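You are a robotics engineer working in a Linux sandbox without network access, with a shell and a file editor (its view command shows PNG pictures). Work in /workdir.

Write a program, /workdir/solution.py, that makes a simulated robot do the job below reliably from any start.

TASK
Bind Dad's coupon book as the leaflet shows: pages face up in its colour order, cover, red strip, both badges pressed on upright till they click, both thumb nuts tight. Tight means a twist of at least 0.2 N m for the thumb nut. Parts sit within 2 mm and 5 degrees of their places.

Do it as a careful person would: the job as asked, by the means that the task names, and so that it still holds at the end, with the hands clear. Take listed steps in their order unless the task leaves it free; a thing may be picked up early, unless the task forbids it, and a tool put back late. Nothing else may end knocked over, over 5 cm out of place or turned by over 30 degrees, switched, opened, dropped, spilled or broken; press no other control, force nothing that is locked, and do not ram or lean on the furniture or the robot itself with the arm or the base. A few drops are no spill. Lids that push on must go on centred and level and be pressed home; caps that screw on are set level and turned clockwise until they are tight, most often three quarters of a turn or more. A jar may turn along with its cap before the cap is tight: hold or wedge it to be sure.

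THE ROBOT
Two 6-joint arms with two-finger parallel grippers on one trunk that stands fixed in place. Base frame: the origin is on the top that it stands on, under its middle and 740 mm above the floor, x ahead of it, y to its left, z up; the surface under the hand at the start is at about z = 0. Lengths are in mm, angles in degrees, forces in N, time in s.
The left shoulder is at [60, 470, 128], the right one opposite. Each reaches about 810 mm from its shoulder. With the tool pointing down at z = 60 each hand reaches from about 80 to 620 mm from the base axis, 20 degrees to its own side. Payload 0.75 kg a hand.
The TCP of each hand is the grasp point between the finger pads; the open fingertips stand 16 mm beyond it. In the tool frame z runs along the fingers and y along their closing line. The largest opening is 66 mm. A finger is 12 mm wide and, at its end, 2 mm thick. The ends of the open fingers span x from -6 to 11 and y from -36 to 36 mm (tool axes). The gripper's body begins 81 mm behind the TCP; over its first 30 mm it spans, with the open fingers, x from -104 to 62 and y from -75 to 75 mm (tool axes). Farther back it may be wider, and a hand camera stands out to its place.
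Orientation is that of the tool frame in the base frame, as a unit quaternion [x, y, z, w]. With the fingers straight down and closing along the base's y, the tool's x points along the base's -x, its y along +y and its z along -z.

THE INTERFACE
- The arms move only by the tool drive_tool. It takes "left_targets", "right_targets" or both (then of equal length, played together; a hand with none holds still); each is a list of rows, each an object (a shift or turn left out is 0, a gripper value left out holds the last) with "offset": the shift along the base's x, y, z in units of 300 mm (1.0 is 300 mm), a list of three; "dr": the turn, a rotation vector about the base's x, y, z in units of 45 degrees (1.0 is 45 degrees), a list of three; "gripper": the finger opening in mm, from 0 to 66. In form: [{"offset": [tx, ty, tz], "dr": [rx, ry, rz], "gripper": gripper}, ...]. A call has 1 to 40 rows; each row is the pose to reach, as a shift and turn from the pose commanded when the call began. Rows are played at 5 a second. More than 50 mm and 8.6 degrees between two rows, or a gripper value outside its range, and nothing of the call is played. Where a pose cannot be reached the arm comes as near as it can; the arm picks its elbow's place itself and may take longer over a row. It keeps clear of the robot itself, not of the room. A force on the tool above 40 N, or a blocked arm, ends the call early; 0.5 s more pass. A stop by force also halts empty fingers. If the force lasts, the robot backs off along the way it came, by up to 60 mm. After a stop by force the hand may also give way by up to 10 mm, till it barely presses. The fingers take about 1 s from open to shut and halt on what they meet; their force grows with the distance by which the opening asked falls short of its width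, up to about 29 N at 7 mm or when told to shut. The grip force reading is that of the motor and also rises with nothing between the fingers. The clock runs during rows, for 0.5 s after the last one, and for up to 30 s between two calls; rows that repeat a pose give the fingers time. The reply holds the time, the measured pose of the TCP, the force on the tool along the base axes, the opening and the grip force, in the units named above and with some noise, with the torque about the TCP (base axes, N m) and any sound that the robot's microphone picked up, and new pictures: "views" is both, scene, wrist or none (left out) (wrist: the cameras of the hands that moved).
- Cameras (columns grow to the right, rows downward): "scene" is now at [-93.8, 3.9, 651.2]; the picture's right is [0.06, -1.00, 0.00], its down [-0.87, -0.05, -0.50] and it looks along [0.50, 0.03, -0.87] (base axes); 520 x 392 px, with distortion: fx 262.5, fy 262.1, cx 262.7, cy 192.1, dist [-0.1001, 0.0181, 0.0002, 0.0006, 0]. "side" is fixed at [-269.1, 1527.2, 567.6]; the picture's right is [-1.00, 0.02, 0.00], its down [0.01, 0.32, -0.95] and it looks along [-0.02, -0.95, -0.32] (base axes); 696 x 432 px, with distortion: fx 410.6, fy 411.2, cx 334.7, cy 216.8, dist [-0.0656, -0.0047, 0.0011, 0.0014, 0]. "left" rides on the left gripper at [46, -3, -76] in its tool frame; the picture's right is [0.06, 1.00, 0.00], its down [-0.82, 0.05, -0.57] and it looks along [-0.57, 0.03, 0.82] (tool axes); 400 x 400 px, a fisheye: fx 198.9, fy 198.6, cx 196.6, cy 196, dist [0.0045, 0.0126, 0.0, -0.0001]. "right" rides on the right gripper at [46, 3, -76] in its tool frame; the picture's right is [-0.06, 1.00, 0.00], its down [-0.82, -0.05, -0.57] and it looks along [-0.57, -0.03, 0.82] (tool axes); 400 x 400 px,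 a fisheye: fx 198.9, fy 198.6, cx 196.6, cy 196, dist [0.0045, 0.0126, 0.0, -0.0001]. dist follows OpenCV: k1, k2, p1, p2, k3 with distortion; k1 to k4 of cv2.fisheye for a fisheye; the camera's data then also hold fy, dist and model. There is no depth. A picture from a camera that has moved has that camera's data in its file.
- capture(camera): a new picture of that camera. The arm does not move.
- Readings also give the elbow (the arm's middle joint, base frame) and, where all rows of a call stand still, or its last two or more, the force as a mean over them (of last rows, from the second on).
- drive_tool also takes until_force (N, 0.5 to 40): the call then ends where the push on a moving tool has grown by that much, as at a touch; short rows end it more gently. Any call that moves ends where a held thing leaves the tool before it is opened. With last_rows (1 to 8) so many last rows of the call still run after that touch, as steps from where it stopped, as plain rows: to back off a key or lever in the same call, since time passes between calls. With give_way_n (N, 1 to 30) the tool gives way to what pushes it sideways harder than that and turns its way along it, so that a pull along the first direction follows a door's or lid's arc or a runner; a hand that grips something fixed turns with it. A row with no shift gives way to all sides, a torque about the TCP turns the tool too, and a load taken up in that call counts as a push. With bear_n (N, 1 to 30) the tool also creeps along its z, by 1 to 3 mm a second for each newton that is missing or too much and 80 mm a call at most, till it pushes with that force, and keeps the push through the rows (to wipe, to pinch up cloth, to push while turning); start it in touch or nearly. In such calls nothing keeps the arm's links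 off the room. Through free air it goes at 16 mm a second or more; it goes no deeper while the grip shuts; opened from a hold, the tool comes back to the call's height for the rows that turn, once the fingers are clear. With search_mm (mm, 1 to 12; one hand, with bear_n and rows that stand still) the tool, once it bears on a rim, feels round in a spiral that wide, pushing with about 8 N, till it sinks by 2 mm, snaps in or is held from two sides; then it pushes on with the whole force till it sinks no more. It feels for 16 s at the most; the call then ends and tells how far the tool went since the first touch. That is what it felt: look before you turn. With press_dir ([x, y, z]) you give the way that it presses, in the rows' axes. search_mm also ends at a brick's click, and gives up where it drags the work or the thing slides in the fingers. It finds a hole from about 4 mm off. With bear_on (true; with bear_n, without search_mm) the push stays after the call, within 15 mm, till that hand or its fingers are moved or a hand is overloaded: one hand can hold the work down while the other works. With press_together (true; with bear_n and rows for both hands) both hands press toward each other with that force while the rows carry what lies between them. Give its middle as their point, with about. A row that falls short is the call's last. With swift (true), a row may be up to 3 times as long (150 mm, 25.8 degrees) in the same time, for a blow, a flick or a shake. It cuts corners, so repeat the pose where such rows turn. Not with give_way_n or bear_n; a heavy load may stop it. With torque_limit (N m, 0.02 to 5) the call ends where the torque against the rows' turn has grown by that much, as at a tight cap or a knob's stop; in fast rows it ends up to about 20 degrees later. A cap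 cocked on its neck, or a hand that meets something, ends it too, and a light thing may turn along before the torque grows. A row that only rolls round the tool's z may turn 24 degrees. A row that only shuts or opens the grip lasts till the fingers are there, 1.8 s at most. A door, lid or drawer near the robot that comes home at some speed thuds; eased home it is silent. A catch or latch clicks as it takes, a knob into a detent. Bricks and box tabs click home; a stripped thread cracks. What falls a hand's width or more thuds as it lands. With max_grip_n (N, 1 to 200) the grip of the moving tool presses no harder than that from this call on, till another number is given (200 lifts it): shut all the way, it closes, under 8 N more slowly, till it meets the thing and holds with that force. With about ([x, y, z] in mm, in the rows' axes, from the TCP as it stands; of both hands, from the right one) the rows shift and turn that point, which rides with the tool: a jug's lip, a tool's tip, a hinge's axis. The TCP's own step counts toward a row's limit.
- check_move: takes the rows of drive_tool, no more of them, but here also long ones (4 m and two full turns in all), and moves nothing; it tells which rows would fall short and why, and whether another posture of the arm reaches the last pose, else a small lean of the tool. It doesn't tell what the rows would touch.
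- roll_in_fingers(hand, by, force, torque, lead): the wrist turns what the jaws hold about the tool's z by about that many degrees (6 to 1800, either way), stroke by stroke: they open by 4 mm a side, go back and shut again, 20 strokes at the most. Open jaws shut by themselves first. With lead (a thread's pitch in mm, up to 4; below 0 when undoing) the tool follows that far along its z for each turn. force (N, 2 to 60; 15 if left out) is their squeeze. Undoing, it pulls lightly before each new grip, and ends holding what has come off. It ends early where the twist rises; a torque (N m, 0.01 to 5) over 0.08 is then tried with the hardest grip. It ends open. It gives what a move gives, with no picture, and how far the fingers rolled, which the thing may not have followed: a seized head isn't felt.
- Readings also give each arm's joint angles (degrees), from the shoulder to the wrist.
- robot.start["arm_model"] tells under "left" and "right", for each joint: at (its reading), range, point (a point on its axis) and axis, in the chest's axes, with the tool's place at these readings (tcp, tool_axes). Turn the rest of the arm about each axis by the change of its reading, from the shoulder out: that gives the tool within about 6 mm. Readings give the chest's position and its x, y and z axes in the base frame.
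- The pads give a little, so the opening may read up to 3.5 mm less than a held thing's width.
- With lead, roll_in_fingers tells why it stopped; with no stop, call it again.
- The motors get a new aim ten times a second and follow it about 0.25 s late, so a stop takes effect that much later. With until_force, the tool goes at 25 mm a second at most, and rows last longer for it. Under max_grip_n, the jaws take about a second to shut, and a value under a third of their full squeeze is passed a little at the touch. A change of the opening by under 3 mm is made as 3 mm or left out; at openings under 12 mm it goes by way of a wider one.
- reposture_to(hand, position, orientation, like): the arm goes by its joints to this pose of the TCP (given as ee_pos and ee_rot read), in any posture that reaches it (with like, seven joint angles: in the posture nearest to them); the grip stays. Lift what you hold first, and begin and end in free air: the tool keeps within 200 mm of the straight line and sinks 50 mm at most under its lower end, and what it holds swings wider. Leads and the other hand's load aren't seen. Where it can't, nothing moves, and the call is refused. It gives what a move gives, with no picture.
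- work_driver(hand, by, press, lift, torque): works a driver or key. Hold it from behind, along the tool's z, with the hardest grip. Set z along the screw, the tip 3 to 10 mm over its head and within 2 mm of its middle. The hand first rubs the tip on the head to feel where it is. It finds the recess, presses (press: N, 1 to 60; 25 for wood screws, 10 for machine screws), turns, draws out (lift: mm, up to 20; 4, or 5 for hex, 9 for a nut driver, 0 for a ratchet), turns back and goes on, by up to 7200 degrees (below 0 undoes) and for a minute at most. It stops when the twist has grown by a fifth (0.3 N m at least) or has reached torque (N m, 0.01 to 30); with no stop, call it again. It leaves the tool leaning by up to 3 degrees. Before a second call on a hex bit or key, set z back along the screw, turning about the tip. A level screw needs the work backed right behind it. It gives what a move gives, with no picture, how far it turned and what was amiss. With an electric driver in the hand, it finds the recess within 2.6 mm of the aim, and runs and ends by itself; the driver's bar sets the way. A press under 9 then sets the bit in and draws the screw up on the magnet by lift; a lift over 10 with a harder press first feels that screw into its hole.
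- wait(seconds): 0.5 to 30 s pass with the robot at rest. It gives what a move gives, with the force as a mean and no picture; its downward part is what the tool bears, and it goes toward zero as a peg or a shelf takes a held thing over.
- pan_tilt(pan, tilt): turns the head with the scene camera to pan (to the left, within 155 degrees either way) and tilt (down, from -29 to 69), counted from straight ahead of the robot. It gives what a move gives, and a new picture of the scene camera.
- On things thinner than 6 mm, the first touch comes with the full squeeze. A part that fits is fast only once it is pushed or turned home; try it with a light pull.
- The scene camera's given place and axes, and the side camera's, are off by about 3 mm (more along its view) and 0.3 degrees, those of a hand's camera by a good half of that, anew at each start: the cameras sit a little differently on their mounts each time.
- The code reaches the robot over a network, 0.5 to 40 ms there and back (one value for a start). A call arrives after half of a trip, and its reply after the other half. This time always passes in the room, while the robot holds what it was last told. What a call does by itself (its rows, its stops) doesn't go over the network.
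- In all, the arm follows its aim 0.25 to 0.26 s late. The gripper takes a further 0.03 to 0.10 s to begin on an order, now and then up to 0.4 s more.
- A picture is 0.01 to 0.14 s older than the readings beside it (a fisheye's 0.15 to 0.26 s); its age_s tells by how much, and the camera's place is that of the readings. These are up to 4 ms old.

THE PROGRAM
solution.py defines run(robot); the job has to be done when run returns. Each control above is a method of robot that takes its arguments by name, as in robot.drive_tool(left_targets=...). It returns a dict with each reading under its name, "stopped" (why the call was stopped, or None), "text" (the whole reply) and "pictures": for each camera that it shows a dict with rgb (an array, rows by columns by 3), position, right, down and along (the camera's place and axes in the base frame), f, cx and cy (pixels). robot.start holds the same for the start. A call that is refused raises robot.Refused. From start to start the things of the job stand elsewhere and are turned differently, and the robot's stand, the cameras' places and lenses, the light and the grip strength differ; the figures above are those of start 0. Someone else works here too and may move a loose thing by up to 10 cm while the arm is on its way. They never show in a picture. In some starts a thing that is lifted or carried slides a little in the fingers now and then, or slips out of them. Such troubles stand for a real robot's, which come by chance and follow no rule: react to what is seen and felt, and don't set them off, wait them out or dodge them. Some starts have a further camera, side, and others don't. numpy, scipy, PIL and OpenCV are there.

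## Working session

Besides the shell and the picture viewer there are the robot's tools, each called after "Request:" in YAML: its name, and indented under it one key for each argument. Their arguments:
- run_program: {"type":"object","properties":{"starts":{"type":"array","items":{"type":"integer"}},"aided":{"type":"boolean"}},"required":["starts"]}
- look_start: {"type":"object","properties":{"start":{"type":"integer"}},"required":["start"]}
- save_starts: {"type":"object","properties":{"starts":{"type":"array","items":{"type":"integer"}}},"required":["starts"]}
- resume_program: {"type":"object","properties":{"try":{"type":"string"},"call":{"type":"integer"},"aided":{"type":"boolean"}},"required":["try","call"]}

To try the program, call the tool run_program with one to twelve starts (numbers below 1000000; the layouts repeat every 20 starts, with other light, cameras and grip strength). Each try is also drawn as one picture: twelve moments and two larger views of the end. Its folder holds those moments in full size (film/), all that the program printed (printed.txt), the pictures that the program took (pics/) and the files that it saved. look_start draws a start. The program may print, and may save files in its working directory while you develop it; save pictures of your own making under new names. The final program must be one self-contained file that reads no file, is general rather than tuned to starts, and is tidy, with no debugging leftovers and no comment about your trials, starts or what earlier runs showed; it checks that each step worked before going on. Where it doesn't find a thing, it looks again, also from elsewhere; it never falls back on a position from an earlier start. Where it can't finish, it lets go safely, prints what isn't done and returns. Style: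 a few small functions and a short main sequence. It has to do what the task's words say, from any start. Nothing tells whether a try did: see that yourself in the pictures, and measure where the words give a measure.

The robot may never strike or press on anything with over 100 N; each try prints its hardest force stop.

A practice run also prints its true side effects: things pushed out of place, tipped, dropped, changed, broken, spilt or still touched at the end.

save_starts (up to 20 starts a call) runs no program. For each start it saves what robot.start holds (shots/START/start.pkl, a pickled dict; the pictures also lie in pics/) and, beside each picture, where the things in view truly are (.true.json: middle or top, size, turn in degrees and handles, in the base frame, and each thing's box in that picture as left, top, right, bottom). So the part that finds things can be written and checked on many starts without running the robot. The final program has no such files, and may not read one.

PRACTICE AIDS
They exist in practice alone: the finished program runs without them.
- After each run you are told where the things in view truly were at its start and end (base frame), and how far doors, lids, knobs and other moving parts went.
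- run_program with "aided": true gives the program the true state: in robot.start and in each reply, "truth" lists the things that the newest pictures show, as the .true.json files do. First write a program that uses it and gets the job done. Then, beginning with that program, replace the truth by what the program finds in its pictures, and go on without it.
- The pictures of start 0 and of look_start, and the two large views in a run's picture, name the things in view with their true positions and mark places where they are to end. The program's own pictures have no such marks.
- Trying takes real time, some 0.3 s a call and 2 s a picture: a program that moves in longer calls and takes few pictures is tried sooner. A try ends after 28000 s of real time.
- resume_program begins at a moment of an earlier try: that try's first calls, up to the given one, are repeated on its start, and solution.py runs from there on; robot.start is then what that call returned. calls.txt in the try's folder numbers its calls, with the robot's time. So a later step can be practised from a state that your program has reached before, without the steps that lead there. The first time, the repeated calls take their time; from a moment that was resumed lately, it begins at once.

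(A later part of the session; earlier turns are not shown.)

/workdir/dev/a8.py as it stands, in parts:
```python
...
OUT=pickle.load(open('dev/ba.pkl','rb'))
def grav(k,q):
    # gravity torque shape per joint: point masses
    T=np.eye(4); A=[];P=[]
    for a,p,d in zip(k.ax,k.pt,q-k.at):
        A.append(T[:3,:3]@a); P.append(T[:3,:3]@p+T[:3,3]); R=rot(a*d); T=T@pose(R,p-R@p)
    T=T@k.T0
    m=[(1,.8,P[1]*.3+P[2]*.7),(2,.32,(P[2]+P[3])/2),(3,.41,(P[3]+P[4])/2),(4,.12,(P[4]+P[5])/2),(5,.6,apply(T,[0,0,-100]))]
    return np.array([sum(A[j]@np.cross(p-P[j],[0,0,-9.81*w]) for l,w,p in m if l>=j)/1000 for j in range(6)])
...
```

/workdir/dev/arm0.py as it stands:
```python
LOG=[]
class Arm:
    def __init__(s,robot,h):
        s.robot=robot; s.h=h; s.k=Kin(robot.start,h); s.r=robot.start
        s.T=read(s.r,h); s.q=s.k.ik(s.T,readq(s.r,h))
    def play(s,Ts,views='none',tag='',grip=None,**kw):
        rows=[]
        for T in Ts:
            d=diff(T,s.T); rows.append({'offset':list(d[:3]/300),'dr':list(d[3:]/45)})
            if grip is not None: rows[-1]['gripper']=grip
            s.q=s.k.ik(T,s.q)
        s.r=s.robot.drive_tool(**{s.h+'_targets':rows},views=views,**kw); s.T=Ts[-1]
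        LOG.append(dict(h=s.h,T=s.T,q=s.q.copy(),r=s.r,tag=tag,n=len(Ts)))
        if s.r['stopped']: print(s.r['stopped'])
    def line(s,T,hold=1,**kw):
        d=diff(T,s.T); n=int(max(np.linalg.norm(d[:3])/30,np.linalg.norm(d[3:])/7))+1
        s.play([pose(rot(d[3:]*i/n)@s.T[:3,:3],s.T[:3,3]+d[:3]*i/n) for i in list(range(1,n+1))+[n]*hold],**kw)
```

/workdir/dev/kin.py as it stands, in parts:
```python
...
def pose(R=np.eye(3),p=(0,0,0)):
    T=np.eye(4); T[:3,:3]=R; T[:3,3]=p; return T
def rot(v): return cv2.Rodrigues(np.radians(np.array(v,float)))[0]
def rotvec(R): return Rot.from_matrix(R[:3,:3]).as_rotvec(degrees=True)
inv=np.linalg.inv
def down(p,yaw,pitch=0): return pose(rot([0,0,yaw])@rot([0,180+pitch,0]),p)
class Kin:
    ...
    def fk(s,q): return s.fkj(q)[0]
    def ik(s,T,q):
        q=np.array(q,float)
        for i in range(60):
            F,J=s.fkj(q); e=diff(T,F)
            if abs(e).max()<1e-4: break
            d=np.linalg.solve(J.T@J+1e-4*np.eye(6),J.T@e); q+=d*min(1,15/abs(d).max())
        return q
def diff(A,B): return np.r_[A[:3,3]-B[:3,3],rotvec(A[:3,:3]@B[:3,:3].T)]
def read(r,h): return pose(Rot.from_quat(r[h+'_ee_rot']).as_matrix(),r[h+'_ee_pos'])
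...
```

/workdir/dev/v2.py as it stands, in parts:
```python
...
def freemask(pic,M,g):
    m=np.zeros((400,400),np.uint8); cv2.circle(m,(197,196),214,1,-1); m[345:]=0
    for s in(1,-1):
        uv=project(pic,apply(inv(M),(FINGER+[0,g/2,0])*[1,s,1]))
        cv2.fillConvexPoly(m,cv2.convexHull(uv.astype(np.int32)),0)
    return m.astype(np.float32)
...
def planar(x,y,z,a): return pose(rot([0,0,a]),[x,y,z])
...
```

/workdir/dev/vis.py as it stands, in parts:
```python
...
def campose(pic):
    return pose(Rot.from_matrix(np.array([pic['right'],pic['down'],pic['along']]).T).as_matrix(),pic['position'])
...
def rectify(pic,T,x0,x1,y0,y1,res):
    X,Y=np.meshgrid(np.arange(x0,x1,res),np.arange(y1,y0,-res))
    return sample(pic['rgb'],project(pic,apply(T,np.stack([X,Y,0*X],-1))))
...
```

```bash
cd /workdir; cat > dev/a9.py <<'E'
from a8 import *
groups=dict(off=(6,3),cam=(3,2),camr=(3,.3),sag=(6,.5),bt=(3,3),br=(3,1),links=(12,2),linkr=(12,.5),gplay=(6,.3),play=(6,.2))
idx={};n=0
for g,(m,sd) in groups.items(): idx[g]=np.arange(n,n+m); n+=m
SD=np.concatenate([[sd]*m for m,sd in groups.values()])
def model(k,r,x,M):
    g={a:x[i] for a,i in idx.items()}
    q=r['q']+g['off']+g['sag']*r['g']+g['gplay']*np.tanh(r['g']/.03)+g['play']*np.tanh((r['qc']-r['q'])/.2)
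    T=pose(p=k.pt[1])@pose(rot(g['br']),g['bt'])@pose(p=-k.pt[1])
    for j,(a,p,d) in enumerate(zip(k.ax,k.pt,q-k.at)):
        R=rot(a*d); T=T@pose(R,p-R@p)
        if j<4: R=rot(g['linkr'][3*j:3*j+3]); p=k.pt[j+1]; T=T@pose(R,p-R@p+g['links'][3*j:3*j+3])
    return T@k.T0@M@pose(rot(g['camr']),M[:3,:3].T@g['cam'])
for s,(am,W,R) in OUT.items():
  for h in('left','right'):
    k=Kin({'arm_model':am},h); A=[r for r in R if r['h']==h]; M=np.mean([inv(r['T'])@r['C'] for r in A],0); M[:3,:3]=Rot.from_matrix(M[:3,:3]).as_matrix()
    A=[r for r in A if np.sqrt(np.diag(inv(r['H']+1e-4*np.eye(6)))).max()<1.5]
    for r in A:
        r['q']=k.ik(r['C']@inv(M),r['q']); r['g']=grav(k,r['q'])
        r['L']=np.linalg.cholesky(inv(inv(r['H']+1e-4*np.eye(6))*2+np.diag([.2]*3+[.07]*3)**2)).T
    def res(x,raw=False):
        o=[]
        for r in A:
            D=inv(r['Ct'])@model(k,r,x,M); e=np.r_[D[:3,3],rotvec(D)]
            o.append(diff(r['Ct']@inv(M)@pose(p=[0,0,80]),model(k,r,x,M)@inv(M)@pose(p=[0,0,80])) if raw else r['L']@e)
        return np.array(o) if raw else np.array(o).ravel()
    def solve(x,gs,r0,J):
        ix=np.concatenate([idx[g] for g in gs.split()]); y=np.zeros(n); w=np.ones(len(r0)); b=J@x-r0
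        for i in range(8):
            y[ix]=np.linalg.solve(J[:,ix].T@(J[:,ix]*w[:,None])+np.diag(SD[ix]**-2.),J[:,ix].T@(w*b)); e=J@y-b; w=1/np.sqrt(1+e**2/4)
        return y,np.sqrt(np.mean(e**2))
    x=np.zeros(n)
    for it in range(3):
        r0=res(x); J=np.array([(res(x+d*1e-4)-r0)/1e-4 for d in np.eye(n)]).T
        if it<2: x=solve(x,'off cam camr sag bt',r0,J)[0]
    b='off cam camr '
    print(s,h,len(A),' | '.join('%s %.2f'%(g,solve(x,b+g,r0,J)[1]) for g in('','bt','bt sag','bt br','bt links','bt gplay','bt play','bt sag br links linkr gplay play')))
    y=solve(x,b+'bt sag',r0,J)[0]; print('    ',*[f'{g} {y[idx[g]]}' for g in (b+'bt sag').split()],'raw',1.48*np.median(abs(res(y,True)),0))
    y=solve(x,b+'bt sag play gplay',r0,J)[0]; print('    ',*[f'{g} {y[idx[g]]}' for g in ('play gplay').split()],'raw',1.48*np.median(abs(res(y,True)),0))
E
python3 dev/a9.py
```

```text
0 left 27  3.37 | bt 1.70 | bt sag 1.41 | bt br 1.45 | bt links 1.45 | bt gplay 1.69 | bt play 1.65 | bt sag br links linkr gplay play 1.17
     off [ 1.15 -0.02 -0.71 -3.7  -0.7  -0.89] cam [-0.66 -3.01 -0.31] camr [-0.09  0.    0.08] bt [-6.34 -3.34 -0.94] sag [ 0.    0.08 -0.04 -0.1   0.62  0.  ] raw [0.43 0.54 0.25 0.13 0.13 0.1 ]
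     play [ 0.01 -0.01 -0.01 -0.02 -0.01 -0.01] gplay [ 0.   -0.   -0.01 -0.03  0.02  0.  ] raw [0.44 0.57 0.23 0.11 0.12 0.1 ]
0 right 28  1.96 | bt 1.74 | bt sag 1.45 | bt br 1.02 | bt links 1.59 | bt gplay 1.74 | bt play 1.65 | bt sag br links linkr gplay play 0.90
     off [ 0.72 -0.64  1.05 -2.12 -0.67  5.65] cam [ 0.46 -1.58 -1.36] camr [-0.41  0.06  0.15] bt [0.17 2.12 0.8 ] sag [ 0.    0.1  -0.16  0.09  0.02 -0.  ] raw [0.24 0.39 0.65 0.16 0.11 0.07]
     play [-0.01 -0.04 -0.02  0.    0.01  0.02] gplay [ 0.   -0.01  0.01  0.01  0.02 -0.01] raw [0.25 0.41 0.72 0.16 0.1  0.08]
1 left 25  1.70 | bt 1.67 | bt sag 1.59 | bt br 1.65 | bt links 1.60 | bt gplay 1.67 | bt play 1.60 | bt sag br links linkr gplay play 1.42
     off [-0.11 -1.07  0.71  0.66 -1.04 -2.78] cam [ 1.83 -1.18 -0.98] camr [-0.34  0.05  0.1 ] bt [ 0.8  -0.08  0.19] sag [ 0.    0.05  0.06 -0.11  0.28  0.  ] raw [0.2  0.68 0.47 0.23 0.11 0.1 ]
     play [ 0.04 -0.01 -0.03  0.01 -0.02  0.07] gplay [ 0.   -0.01  0.01 -0.01 -0.01  0.  ] raw [0.33 0.69 0.42 0.27 0.12 0.1 ]
1 right 30  1.70 | bt 1.26 | bt sag 1.22 | bt br 1.17 | bt links 1.26 | bt gplay 1.26 | bt play 1.23 | bt sag br links linkr gplay play 1.09
     off [-0.21 -0.15  0.08  0.57 -0.72  1.87] cam [ 2.61  0.61 -0.34] camr [-0.19  0.09  0.08] bt [-3.01 -0.07  0.47] sag [ 0.    0.03 -0.06 -0.03  0.18  0.  ] raw [0.38 0.37 0.31 0.16 0.1  0.09]
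     play [ 0.   -0.01 -0.01  0.01  0.02  0.  ] gplay [ 0.   -0.    0.    0.04  0.01  0.  ] raw [0.34 0.38 0.36 0.16 0.12 0.08]
2 left 26  1.65 | bt 1.53 | bt sag 1.39 | bt br 1.33 | bt links 1.38 | bt gplay 1.52 | bt play 1.50 | bt sag br links linkr gplay play 1.20
     off [ 0.05 -0.74  0.27 -0.09  0.19  0.92] cam [-0.83 -2.61 -0.22] camr [-0.32 -0.01  0.04] bt [ 3.78 -0.58  2.7 ] sag [ 0.    0.06  0.14  0.17  0.75 -0.  ] raw [0.57 0.56 0.26 0.2  0.15 0.13]
     play [-0.03 -0.01 -0.02 -0.01  0.08  0.01] gplay [ 0.   -0.01  0.   -0.01  0.06 -0.  ] raw [0.5  0.65 0.23 0.19 0.14 0.1 ]
2 right 28  3.15 | bt 1.29 | bt sag 1.13 | bt br 1.07 | bt links 1.06 | bt gplay 1.28 | bt play 1.27 | bt sag br links linkr gplay play 0.90
     off [ 1.01  0.55 -0.31 -3.32 -2.4  -2.09] cam [-0.42 -0.31 -1.36] camr [-0.28  0.05  0.01] bt [-10.34   1.82   2.07] sag [ 0.   -0.05 -0.01  0.16  0.09 -0.  ] raw [0.32 0.35 0.31 0.13 0.11 0.07]
     play [ 0.    0.01 -0.01  0.01 -0.01  0.03] gplay [ 0.    0.01 -0.    0.01  0.03 -0.  ] raw [0.27 0.3  0.26 0.14 0.11 0.06]
3 left 27  2.14 | bt 2.00 | bt sag 1.92 | bt br 1.84 | bt links 1.86 | bt gplay 2.00 | bt play 1.95 | bt sag br links linkr gplay play 1.69
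     off [-0.49  0.27  0.18  1.68  0.22 -4.29] cam [-0.97 -2.46 -2.5 ] camr [ 0.1  -0.38 -0.16] bt [1.61 1.42 1.25] sag [ 0.   -0.06 -0.03  0.04  0.01 -0.  ] raw [0.4  0.78 0.66 0.39 0.18 0.1 ]
     play [-0.01  0.03 -0.01 -0.   -0.05  0.01] gplay [ 0.    0.    0.    0.03 -0.03 -0.  ] raw [0.45 0.71 0.51 0.38 0.18 0.1 ]
3 right 29  2.94 | bt 1.90 | bt sag 1.86 | bt br 1.80 | bt links 1.82 | bt gplay 1.89 | bt play 1.88 | bt sag br links linkr gplay play 1.70
     off [-0.3  -0.35 -0.01  1.29  2.26  0.11] cam [ 0.41  0.27 -1.31] camr [-0.53  0.2   0.14] bt [ 7.53 -1.53 -1.15] sag [ 0.    0.03 -0.01  0.05 -0.03  0.  ] raw [0.42 0.47 0.29 0.23 0.19 0.06]
     play [-0.01 -0.02  0.   -0.05  0.02 -0.  ] gplay [ 0.   -0.   -0.    0.07  0.01  0.01] raw [0.34 0.42 0.28 0.22 0.19 0.05]
```

```bash
cd /workdir; cat > dev/e3.py <<'E'
def run(robot):
    rng=np.random.default_rng(0)
    L=Arm(robot,'left'); R=Arm(robot,'right')
    R.line(down([300,-300,200],0))
    L.line(down([250,0,130],0))
    L.line(down([250,0,100],-90))
    q0=L.q.copy()
    for j,amp in((1,.8),(2,.3)):
        for a in list(np.arange(0,1.01,.125))+list(np.arange(.875,-1.01,-.125))+list(np.arange(-.875,1.01,.125)):
            q=q0.copy(); q[j]+=a*amp
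            L.line(L.k.fk(q),hold=2,tag=f'sweep{j}')
    back=np.array([1.5,-3,-2.5,2.5,2.5,2.5])
    for nm,prof in(('fast',[1,1,0,0,0]),('mid',[1,1,.66,.33,0,0,0]),('ease',[1,1,.6,.35,.2,.1,.04,0,0,0]),('slow',[1,1]+list(np.linspace(.9,0,10))+[0,0])):
        for i in range(16):
            q=q0+rng.uniform(-.3,.3,6)
            L.play([L.k.fk(q+back*a) for a in [.5]+prof],tag=nm)
            if i<3: L.play([L.T]*3,tag='after')
    for i in range(16):
        q=q0+rng.uniform(-.3,.3,6)
        L.play([L.k.fk(q+np.array([.6,2,1.3,1,1.3,1])*a*(-1)**n) for n,a in enumerate(np.linspace(1,0,9)) for _ in (0,1)],tag='dither')
    pickle.dump((robot.start,LOG),open('log.pkl','wb'))
E
cat dev/kin.py dev/arm0.py dev/e3.py > solution.py
```

```text
(no output)
```

Request:
run_program:
  starts: [0]
  aided: true

```text
start 0: the program crashed; ended at 274 s after 162 calls; force stops 0; side effects: none; picture: runs/005_start0/film.png
truly, at the start (base frame, mm): book back board middle [318.0, 81.0, 23.0], turned -31.0 degrees; coupon page middle [339.0, 404.0, 20.0], turned -88.0 degrees; coupon page middle [380.0, 267.0, 20.0], turned 2.0 degrees; coupon page middle [445.0, -281.0, 20.0], turned -90.0 degrees; coupon page middle [249.0, 401.0, 20.0], turned -88.0 degrees; coupon page middle [265.0, -281.0, 20.0], turned -90.0 degrees; coupon page middle [429.0, 408.0, 20.0], turned -88.0 degrees; book front board middle [355.0, -275.0, 22.0], turned -90.0 degrees; spine strip middle [355.0, -168.0, 21.0], turned 0.0 degrees; star badge middle [244.0, 261.0, 11.0], turned -88.0 degrees; thumb nut middle [169.0, -262.0, 7.0], turned 20.0 degrees; heart badge middle [455.0, -117.0, 11.0], turned -90.0 degrees; thumb nut middle [350.0, -117.0, 13.0], turned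 -90.0 degrees; cover tray middle [355.0, -230.0, 9.0], turned -90.0 degrees; page tray middle [341.0, 360.0, 9.0], turned -88.0 degrees; coupon book leaflet middle [621.0, 55.0, 133.0], turned -88.0 degrees
truly, at the end (base frame, mm): book back board middle [318.0, 81.0, 23.0], turned -31.0 degrees; coupon page middle [339.0, 404.0, 20.0], turned -88.0 degrees; coupon page middle [380.0, 267.0, 20.0], turned 2.0 degrees; coupon page middle [445.0, -281.0, 20.0], turned -90.0 degrees; coupon page middle [249.0, 401.0, 20.0], turned -88.0 degrees; coupon page middle [265.0, -281.0, 20.0], turned -90.0 degrees; coupon page middle [429.0, 408.0, 20.0], turned -88.0 degrees; book front board middle [355.0, -275.0, 22.0], turned -90.0 degrees; spine strip middle [355.0, -168.0, 21.0], turned 0.0 degrees; star badge middle [244.0, 261.0, 11.0], turned -88.0 degrees; thumb nut middle [169.0, -262.0, 7.0], turned 20.0 degrees; heart badge middle [455.0, -117.0, 11.0], turned -90.0 degrees; thumb nut middle [350.0, -117.0, 13.0], turned -90.0 degrees; cover tray middle [355.0, -230.0, 9.0], turned -90.0 degrees; coupon book leaflet middle [621.0, 55.0, 133.0], turned -88.0 degrees; napkin middle [642.0, -274.0, 22.0], its own corners [[614.0, -173.0, 1.0], [655.0, -297.0, 1.0], [661.0, -378.0, 1.0], [585.0, -209.0, 1.0]], 24% lying open
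Traceback (most recent call last):
  File "solution.py", line 71, in run
    L.play([L.k.fk(q+np.array([.6,2,1.3,1,1.3,1])*a*(-1)**n) for n,a in enumerate(np.linspace(1,0,9)) for _ in (0,1)],tag='dither')
    ~~~~~~^^^^^^^^^^^^^^^^^^^^^^^^^^^^^^^^^^^^^^^^^^^^^^^^^^^^^^^^^^^^^^^^^^^^^^^^^^^^^^^^^^^^^^^^^^^^^^^^^^^^^^^^^^^^^^^^^^^^^^^^^
  File "solution.py", line 46, in play
    s.r=s.robot.drive_tool(**{s.h+'_targets':rows},views=views,**kw); s.T=Ts[-1]
        ~~~~~~~~~~~~~~~~~~^^^^^^^^^^^^^^^^^^^^^^^^^^^^^^^^^^^^^^^^^^
Refused: row 3 steps farther than a row can; nothing moved
```

```bash
cd /workdir; cat > dev/a10.py <<'E'
from kin import *
import glob
np.set_printoptions(precision=2,suppress=True,linewidth=200)
st,L=pickle.load(open(sorted(glob.glob('runs/*/log.pkl'))[-1],'rb'))
k=Kin(st,'left')
for l in L: l['m']=k.ik(read(l['r'],'left'),l['q']); l['lag']=l['q']-l['m']
for l in L:
    if l['tag']=='sweep1': print(l['lag'],l['r']['left_mean force'],l['r']['left_torque'])
for t in('fast','mid','ease','slow','dither'):
    A=[l for l in L if l['tag']==t]; print(t,np.mean([l['lag'] for l in A],0),np.std([l['lag'] for l in A],0),np.std([diff(l['T'],read(l['r'],'left')) for l in A],0))
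for a,b in zip(L,L[1:]):
    if b['tag']=='after': print(a['tag'],diff(read(b['r'],'left'),read(a['r'],'left')))
E
python3 dev/a10.py
```

```text
fast nan nan nan
mid nan nan nan
ease nan nan nan
slow nan nan nan
dither nan nan nan
numpy/_core/fromnumeric.py:3860: RuntimeWarning: Mean of empty slice.
  return _methods._mean(a, axis=axis, dtype=dtype,
numpy/_core/_methods.py:144: RuntimeWarning: invalid value encountered in scalar divide
  ret = ret.dtype.type(ret / rcount)
numpy/_core/_methods.py:222: RuntimeWarning: Degrees of freedom <= 0 for slice
  ret = _var(a, axis=axis, dtype=dtype, out=out, ddof=ddof,
numpy/_core/_methods.py:180: RuntimeWarning: invalid value encountered in divide
  arrmean = um.true_divide(arrmean, div, out=arrmean,
numpy/_core/_methods.py:214: RuntimeWarning: invalid value encountered in scalar divide
  ret = ret.dtype.type(ret / rcount)
```

```bash
cd /workdir; python3 - <<'E'
s=open('dev/e3.py').read()
s=s.replace("[.6,2,1.3,1,1.3,1]","[.6,2,-1.3,1,1.3,1]").replace("def run(robot):","def run(robot):\n    try: main(robot)\n    finally: pickle.dump((robot.start,LOG),open('log.pkl','wb'))\ndef main(robot):").replace("range(16)","range(12)")
open('dev/e3.py','w').write(s)
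E
cat dev/kin.py dev/arm0.py dev/e3.py > solution.py
```

```text
(no output)
```

Request:
run_program:
  starts: [0]
  aided: true

```text
start 0: the program ran to its end; ended at 284 s after 157 calls; force stops 0; side effects: none; picture: runs/006_start0/film.png
truly, at the start (base frame, mm): book back board middle [318.0, 81.0, 23.0], turned -31.0 degrees; coupon page middle [339.0, 404.0, 20.0], turned -88.0 degrees; coupon page middle [380.0, 267.0, 20.0], turned 2.0 degrees; coupon page middle [445.0, -281.0, 20.0], turned -90.0 degrees; coupon page middle [249.0, 401.0, 20.0], turned -88.0 degrees; coupon page middle [265.0, -281.0, 20.0], turned -90.0 degrees; coupon page middle [429.0, 408.0, 20.0], turned -88.0 degrees; book front board middle [355.0, -275.0, 22.0], turned -90.0 degrees; spine strip middle [355.0, -168.0, 21.0], turned 0.0 degrees; star badge middle [244.0, 261.0, 11.0], turned -88.0 degrees; thumb nut middle [169.0, -262.0, 7.0], turned 20.0 degrees; heart badge middle [455.0, -117.0, 11.0], turned -90.0 degrees; thumb nut middle [350.0, -117.0, 13.0], turned -90.0 degrees; cover tray middle [355.0, -230.0, 9.0], turned -90.0 degrees; page tray middle [341.0, 360.0, 9.0], turned -88.0 degrees; coupon book leaflet middle [621.0, 55.0, 133.0], turned -88.0 degrees
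truly, at the end (base frame, mm): book back board middle [318.0, 81.0, 23.0], turned -31.0 degrees; coupon page middle [339.0, 404.0, 20.0], turned -88.0 degrees; coupon page middle [380.0, 267.0, 20.0], turned 2.0 degrees; coupon page middle [445.0, -281.0, 20.0], turned -90.0 degrees; coupon page middle [249.0, 401.0, 20.0], turned -88.0 degrees; coupon page middle [265.0, -281.0, 20.0], turned -90.0 degrees; coupon page middle [429.0, 408.0, 20.0], turned -88.0 degrees; book front board middle [355.0, -275.0, 22.0], turned -90.0 degrees; spine strip middle [355.0, -168.0, 21.0], turned 0.0 degrees; star badge middle [244.0, 261.0, 11.0], turned -88.0 degrees; thumb nut middle [169.0, -262.0, 7.0], turned 20.0 degrees; heart badge middle [455.0, -117.0, 11.0], turned -90.0 degrees; thumb nut middle [350.0, -117.0, 13.0], turned -90.0 degrees; cover tray middle [355.0, -230.0, 9.0], turned -90.0 degrees; coupon book leaflet middle [621.0, 55.0, 133.0], turned -88.0 degrees; page tray middle [341.0, 360.0, 9.0], turned -88.0 degrees
```

```bash
cd /workdir; python3 dev/a10.py
```

```text
[ 0.24  0.02  0.42 -0.85 -0.96  0.37] [-0.3, 0.23, 3.47] [0.21, -0.04, -0.02]
[ 0.24  0.05  0.44 -0.85 -0.91  0.37] [0.7, -2.77, 4.47] [0.29, 0.01, 0.03]
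[ 0.27  0.24  0.28 -0.91 -0.69  0.42] [0.85, -1.95, 4.15] [0.25, -0.02, -0.04]
[ 0.26  0.23  0.23 -0.91 -0.53  0.41] [0.81, -1.96, 4.64] [0.31, 0.01, 0.02]
[ 0.4   0.22 -0.02 -1.   -0.38  0.56] [-0.17, 0.17, 3.31] [-0.14, -0.21, -0.04]
[ 0.4   0.32 -0.02 -1.   -0.38  0.56] [-0.9, 1.2, 2.74] [0.03, -0.11, 0.0]
[ 0.4   0.4  -0.06 -1.   -0.33  0.56] [-0.05, -1.39, 4.06] [0.26, 0.0, -0.02]
[ 0.39  0.48 -0.04 -1.   -0.33  0.56] [0.55, -2.05, 4.25] [0.27, -0.01, 0.0]
[ 0.36  0.02 -0.14 -0.88 -0.59  0.67] [-4.89, 10.95, -1.39] [-0.26, -0.1, 0.02]
[ 0.36 -0.08 -0.14 -0.88 -0.59  0.67] [-5.03, 11.19, -1.07] [-0.28, -0.11, -0.01]
[ 0.36 -0.15 -0.16 -0.95 -0.44  0.52] [-2.63, 7.62, -0.01] [0.25, 0.09, 0.01]
[ 0.36 -0.28 -0.11 -0.95 -0.46  0.52] [0.79, -2.11, 1.45] [0.03, 0.03, 0.01]
[ 0.36 -0.38 -0.11 -0.95 -0.46  0.52] [-0.05, -0.36, 0.11] [-0.18, -0.09, 0.01]
[ 0.37 -0.41 -0.23 -0.99 -0.51  0.54] [-2.92, 7.17, -1.93] [-0.24, -0.11, 0.0]
[ 0.38 -0.52 -0.21 -0.99 -0.52  0.55] [-0.03, 0.08, -0.78] [0.02, -0.03, 0.05]
[ 0.38 -0.62 -0.21 -0.99 -0.52  0.55] [-0.49, 1.98, -2.05] [-0.18, -0.11, -0.01]
[ 0.38 -0.77 -0.09 -0.97 -0.85  0.54] [-1.3, 4.32, -3.1] [-0.26, -0.14, 0.03]
[ 0.34 -0.84 -0.14 -0.93 -0.72  0.5 ] [3.26, -8.45, 0.28] [0.23, -0.02, 0.0]
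[ 0.35 -0.95 -0.13 -0.93 -0.73  0.51] [2.08, -5.56, -1.64] [0.01, -0.12, 0.0]
[ 0.35 -1.05 -0.13 -0.93 -0.73  0.51] [2.26, -5.24, -1.65] [0.02, -0.14, -0.01]
[ 0.34 -1.14 -0.14 -0.93 -0.72  0.5 ] [0.91, -3.13, -3.25] [-0.21, -0.24, 0.02]
[ 0.4  -1.31 -0.01 -1.01 -0.37  0.57] [4.64, -10.86, -0.83] [0.21, 0.21, -0.02]
[ 0.41 -1.37 -0.   -1.01 -0.43  0.58] [7.4, -17.41, 0.18] [0.08, 0.14, -0.02]
[ 0.39 -1.31 -0.14 -0.96 -0.34  0.55] [7.25, -16.81, -0.42] [-0.01, 0.13, 0.02]
[ 0.39 -1.38 -0.14 -0.96 -0.38  0.55] [5.74, -13.32, -2.2] [-0.28, -0.02, 0.02]
[ 0.39 -1.28 -0.12 -0.96 -0.39  0.55] [6.52, -16.03, -1.34] [-0.11, 0.08, -0.04]
[ 0.39 -1.18 -0.12 -0.96 -0.39  0.55] [6.24, -15.37, -0.21] [0.06, 0.17, -0.02]
[ 0.42 -1.18 -0.13 -1.05 -0.5   0.6 ] [7.45, -16.85, 0.46] [0.22, 0.17, -0.02]
[ 0.38 -0.98 -0.3  -1.01 -0.32  0.56] [2.86, -6.29, -2.27] [-0.1, -0.18, 0.02]
[ 0.38 -0.88 -0.3  -1.01 -0.32  0.56] [3.15, -8.09, -1.19] [0.15, -0.08, -0.03]
[ 0.41 -0.83 -0.28 -1.1  -0.51  0.59] [0.89, -2.7, -2.5] [-0.26, -0.1, 0.04]
[ 0.4  -0.72 -0.29 -1.1  -0.5   0.58] [0.63, -1.85, -1.5] [-0.01, -0.04, -0.02]
[ 0.4  -0.62 -0.29 -1.1  -0.5   0.58] [2.12, -4.44, -0.35] [0.24, 0.03, -0.01]
[ 0.4  -0.52 -0.29 -1.1  -0.5   0.58] [2.05, -5.09, 0.43] [0.22, 0.06, -0.05]
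[ 0.41 -0.45 -0.24 -1.1  -0.52  0.59] [0.29, -0.19, -0.47] [-0.03, -0.11, 0.0]
[ 0.41 -0.35 -0.24 -1.1  -0.52  0.59] [0.52, -1.23, -0.02] [0.13, 0.06, -0.02]
[ 0.39 -0.24 -0.26 -1.05 -0.41  0.56] [1.6, -3.29, 1.56] [0.3, 0.05, -0.02]
[ 0.4  -0.14 -0.25 -1.1  -0.52  0.58] [-3.11, 8.15, -1.23] [-0.25, 0.04, 0.0]
[ 0.4  -0.04 -0.25 -1.1  -0.52  0.58] [-1.87, 4.92, -0.21] [0.02, 0.12, 0.0]
[ 0.37  0.15 -0.37 -1.01 -0.28  0.54] [2.3, -5.22, 3.34] [0.22, 0.19, 0.02]
[ 0.36  0.21 -0.3  -1.01 -0.31  0.53] [1.18, -2.77, 3.29] [0.2, 0.2, -0.04]
fast [ 0.45  0.4  -0.21 -1.19 -0.45  0.44] [0.1  0.22 0.38 0.12 0.23 0.16] [0.81 1.05 0.89 0.08 0.12 0.1 ]
mid [ 0.34  0.37 -0.13 -1.26 -0.46  0.47] [0.11 0.15 0.29 0.15 0.22 0.16] [0.81 0.58 0.94 0.13 0.13 0.09]
ease [ 0.31  0.35 -0.16 -1.27 -0.48  0.45] [0.05 0.11 0.16 0.09 0.13 0.12] [0.25 0.47 1.01 0.14 0.09 0.12]
slow [ 0.37  0.33 -0.12 -1.3  -0.44  0.53] [0.06 0.15 0.19 0.1  0.16 0.18] [0.38 0.28 0.77 0.13 0.09 0.11]
dither [ 0.44 -0.6  -0.3  -0.99 -0.52  0.58] [0.07 0.23 0.13 0.1  0.16 0.14] [0.59 0.6  1.84 0.17 0.14 0.1 ]
fast [0. 0. 0. 0. 0. 0.]
fast [0. 0. 0. 0. 0. 0.]
fast [0. 0. 0. 0. 0. 0.]
mid [0. 0. 0. 0. 0. 0.]
mid [0. 0. 0. 0. 0. 0.]
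mid [ 0.   0.  -0.1  0.   0.   0. ]
ease [0. 0. 0. 0. 0. 0.]
ease [0. 0. 0. 0. 0. 0.]
ease [0. 0. 0. 0. 0. 0.]
slow [0. 0. 0. 0. 0. 0.]
slow [0. 0. 0. 0. 0. 0.]
slow [0. 0. 0. 0. 0. 0.]
```

```bash
cd /workdir; cat > dev/a11.py <<'E'
from v2 import *
OUT=pickle.load(open('dev/ba.pkl','rb'))
st,L=pickle.load(open(f'runs/004_start1/log.pkl','rb')); am,W,R=OUT[1]
A=[l for l in L if l['tag']=='cal']
def avg(T,box,res,h):
    acc=0;ws=0
    for l,r in zip(A,R):
        d=r['Ct'][:3,3]-T[:3,3]
        if r['h']!=h or np.hypot(*d[:2])>.7*d[2]: continue
        pic=l['r']['pictures'][h]; fr=freemask(pic,inv(r['T'])@r['C'],66)
        w=rectify(dict(pic,rgb=fr),inv(r['Ct'])@T,*box,res)[...,None].clip(0,1)/d[2]**3
        acc=acc+rectify(pic,inv(r['Ct'])@T,*box,res)*w; ws=ws+w
    return (acc/ws).clip(0,255).astype(np.uint8)
t=st['truth']
a=avg(W['cover'],(-80,80,-35,35),.125,'right'); a=(255*(a/255.)**.6).astype(np.uint8)
b=[avg(planar(*t[i]['centre'][:2],t[i]['foot_top_z'][1],t[i]['yaw']),(-20,20,-20,20),.125,h) for i,h in((9,'left'),(11,'right'),(12,'right'))]
b.append(avg(W['blue']@pose(p=[-45,21,0]),(-20,20,-20,20),.125,'right'))
sc=[l for l in L if l['tag']=='scene'][0]['r']['pictures']['scene']
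c=rectify(sc,inv(campose(sc))@planar(0,0,20,-90),-640,640,0,600,1)
cv2.imwrite('v/a.png',np.vstack([a,np.hstack(b),c])[:,:,::-1])
E
python3 dev/a11.py
```

```text
(no output)
```

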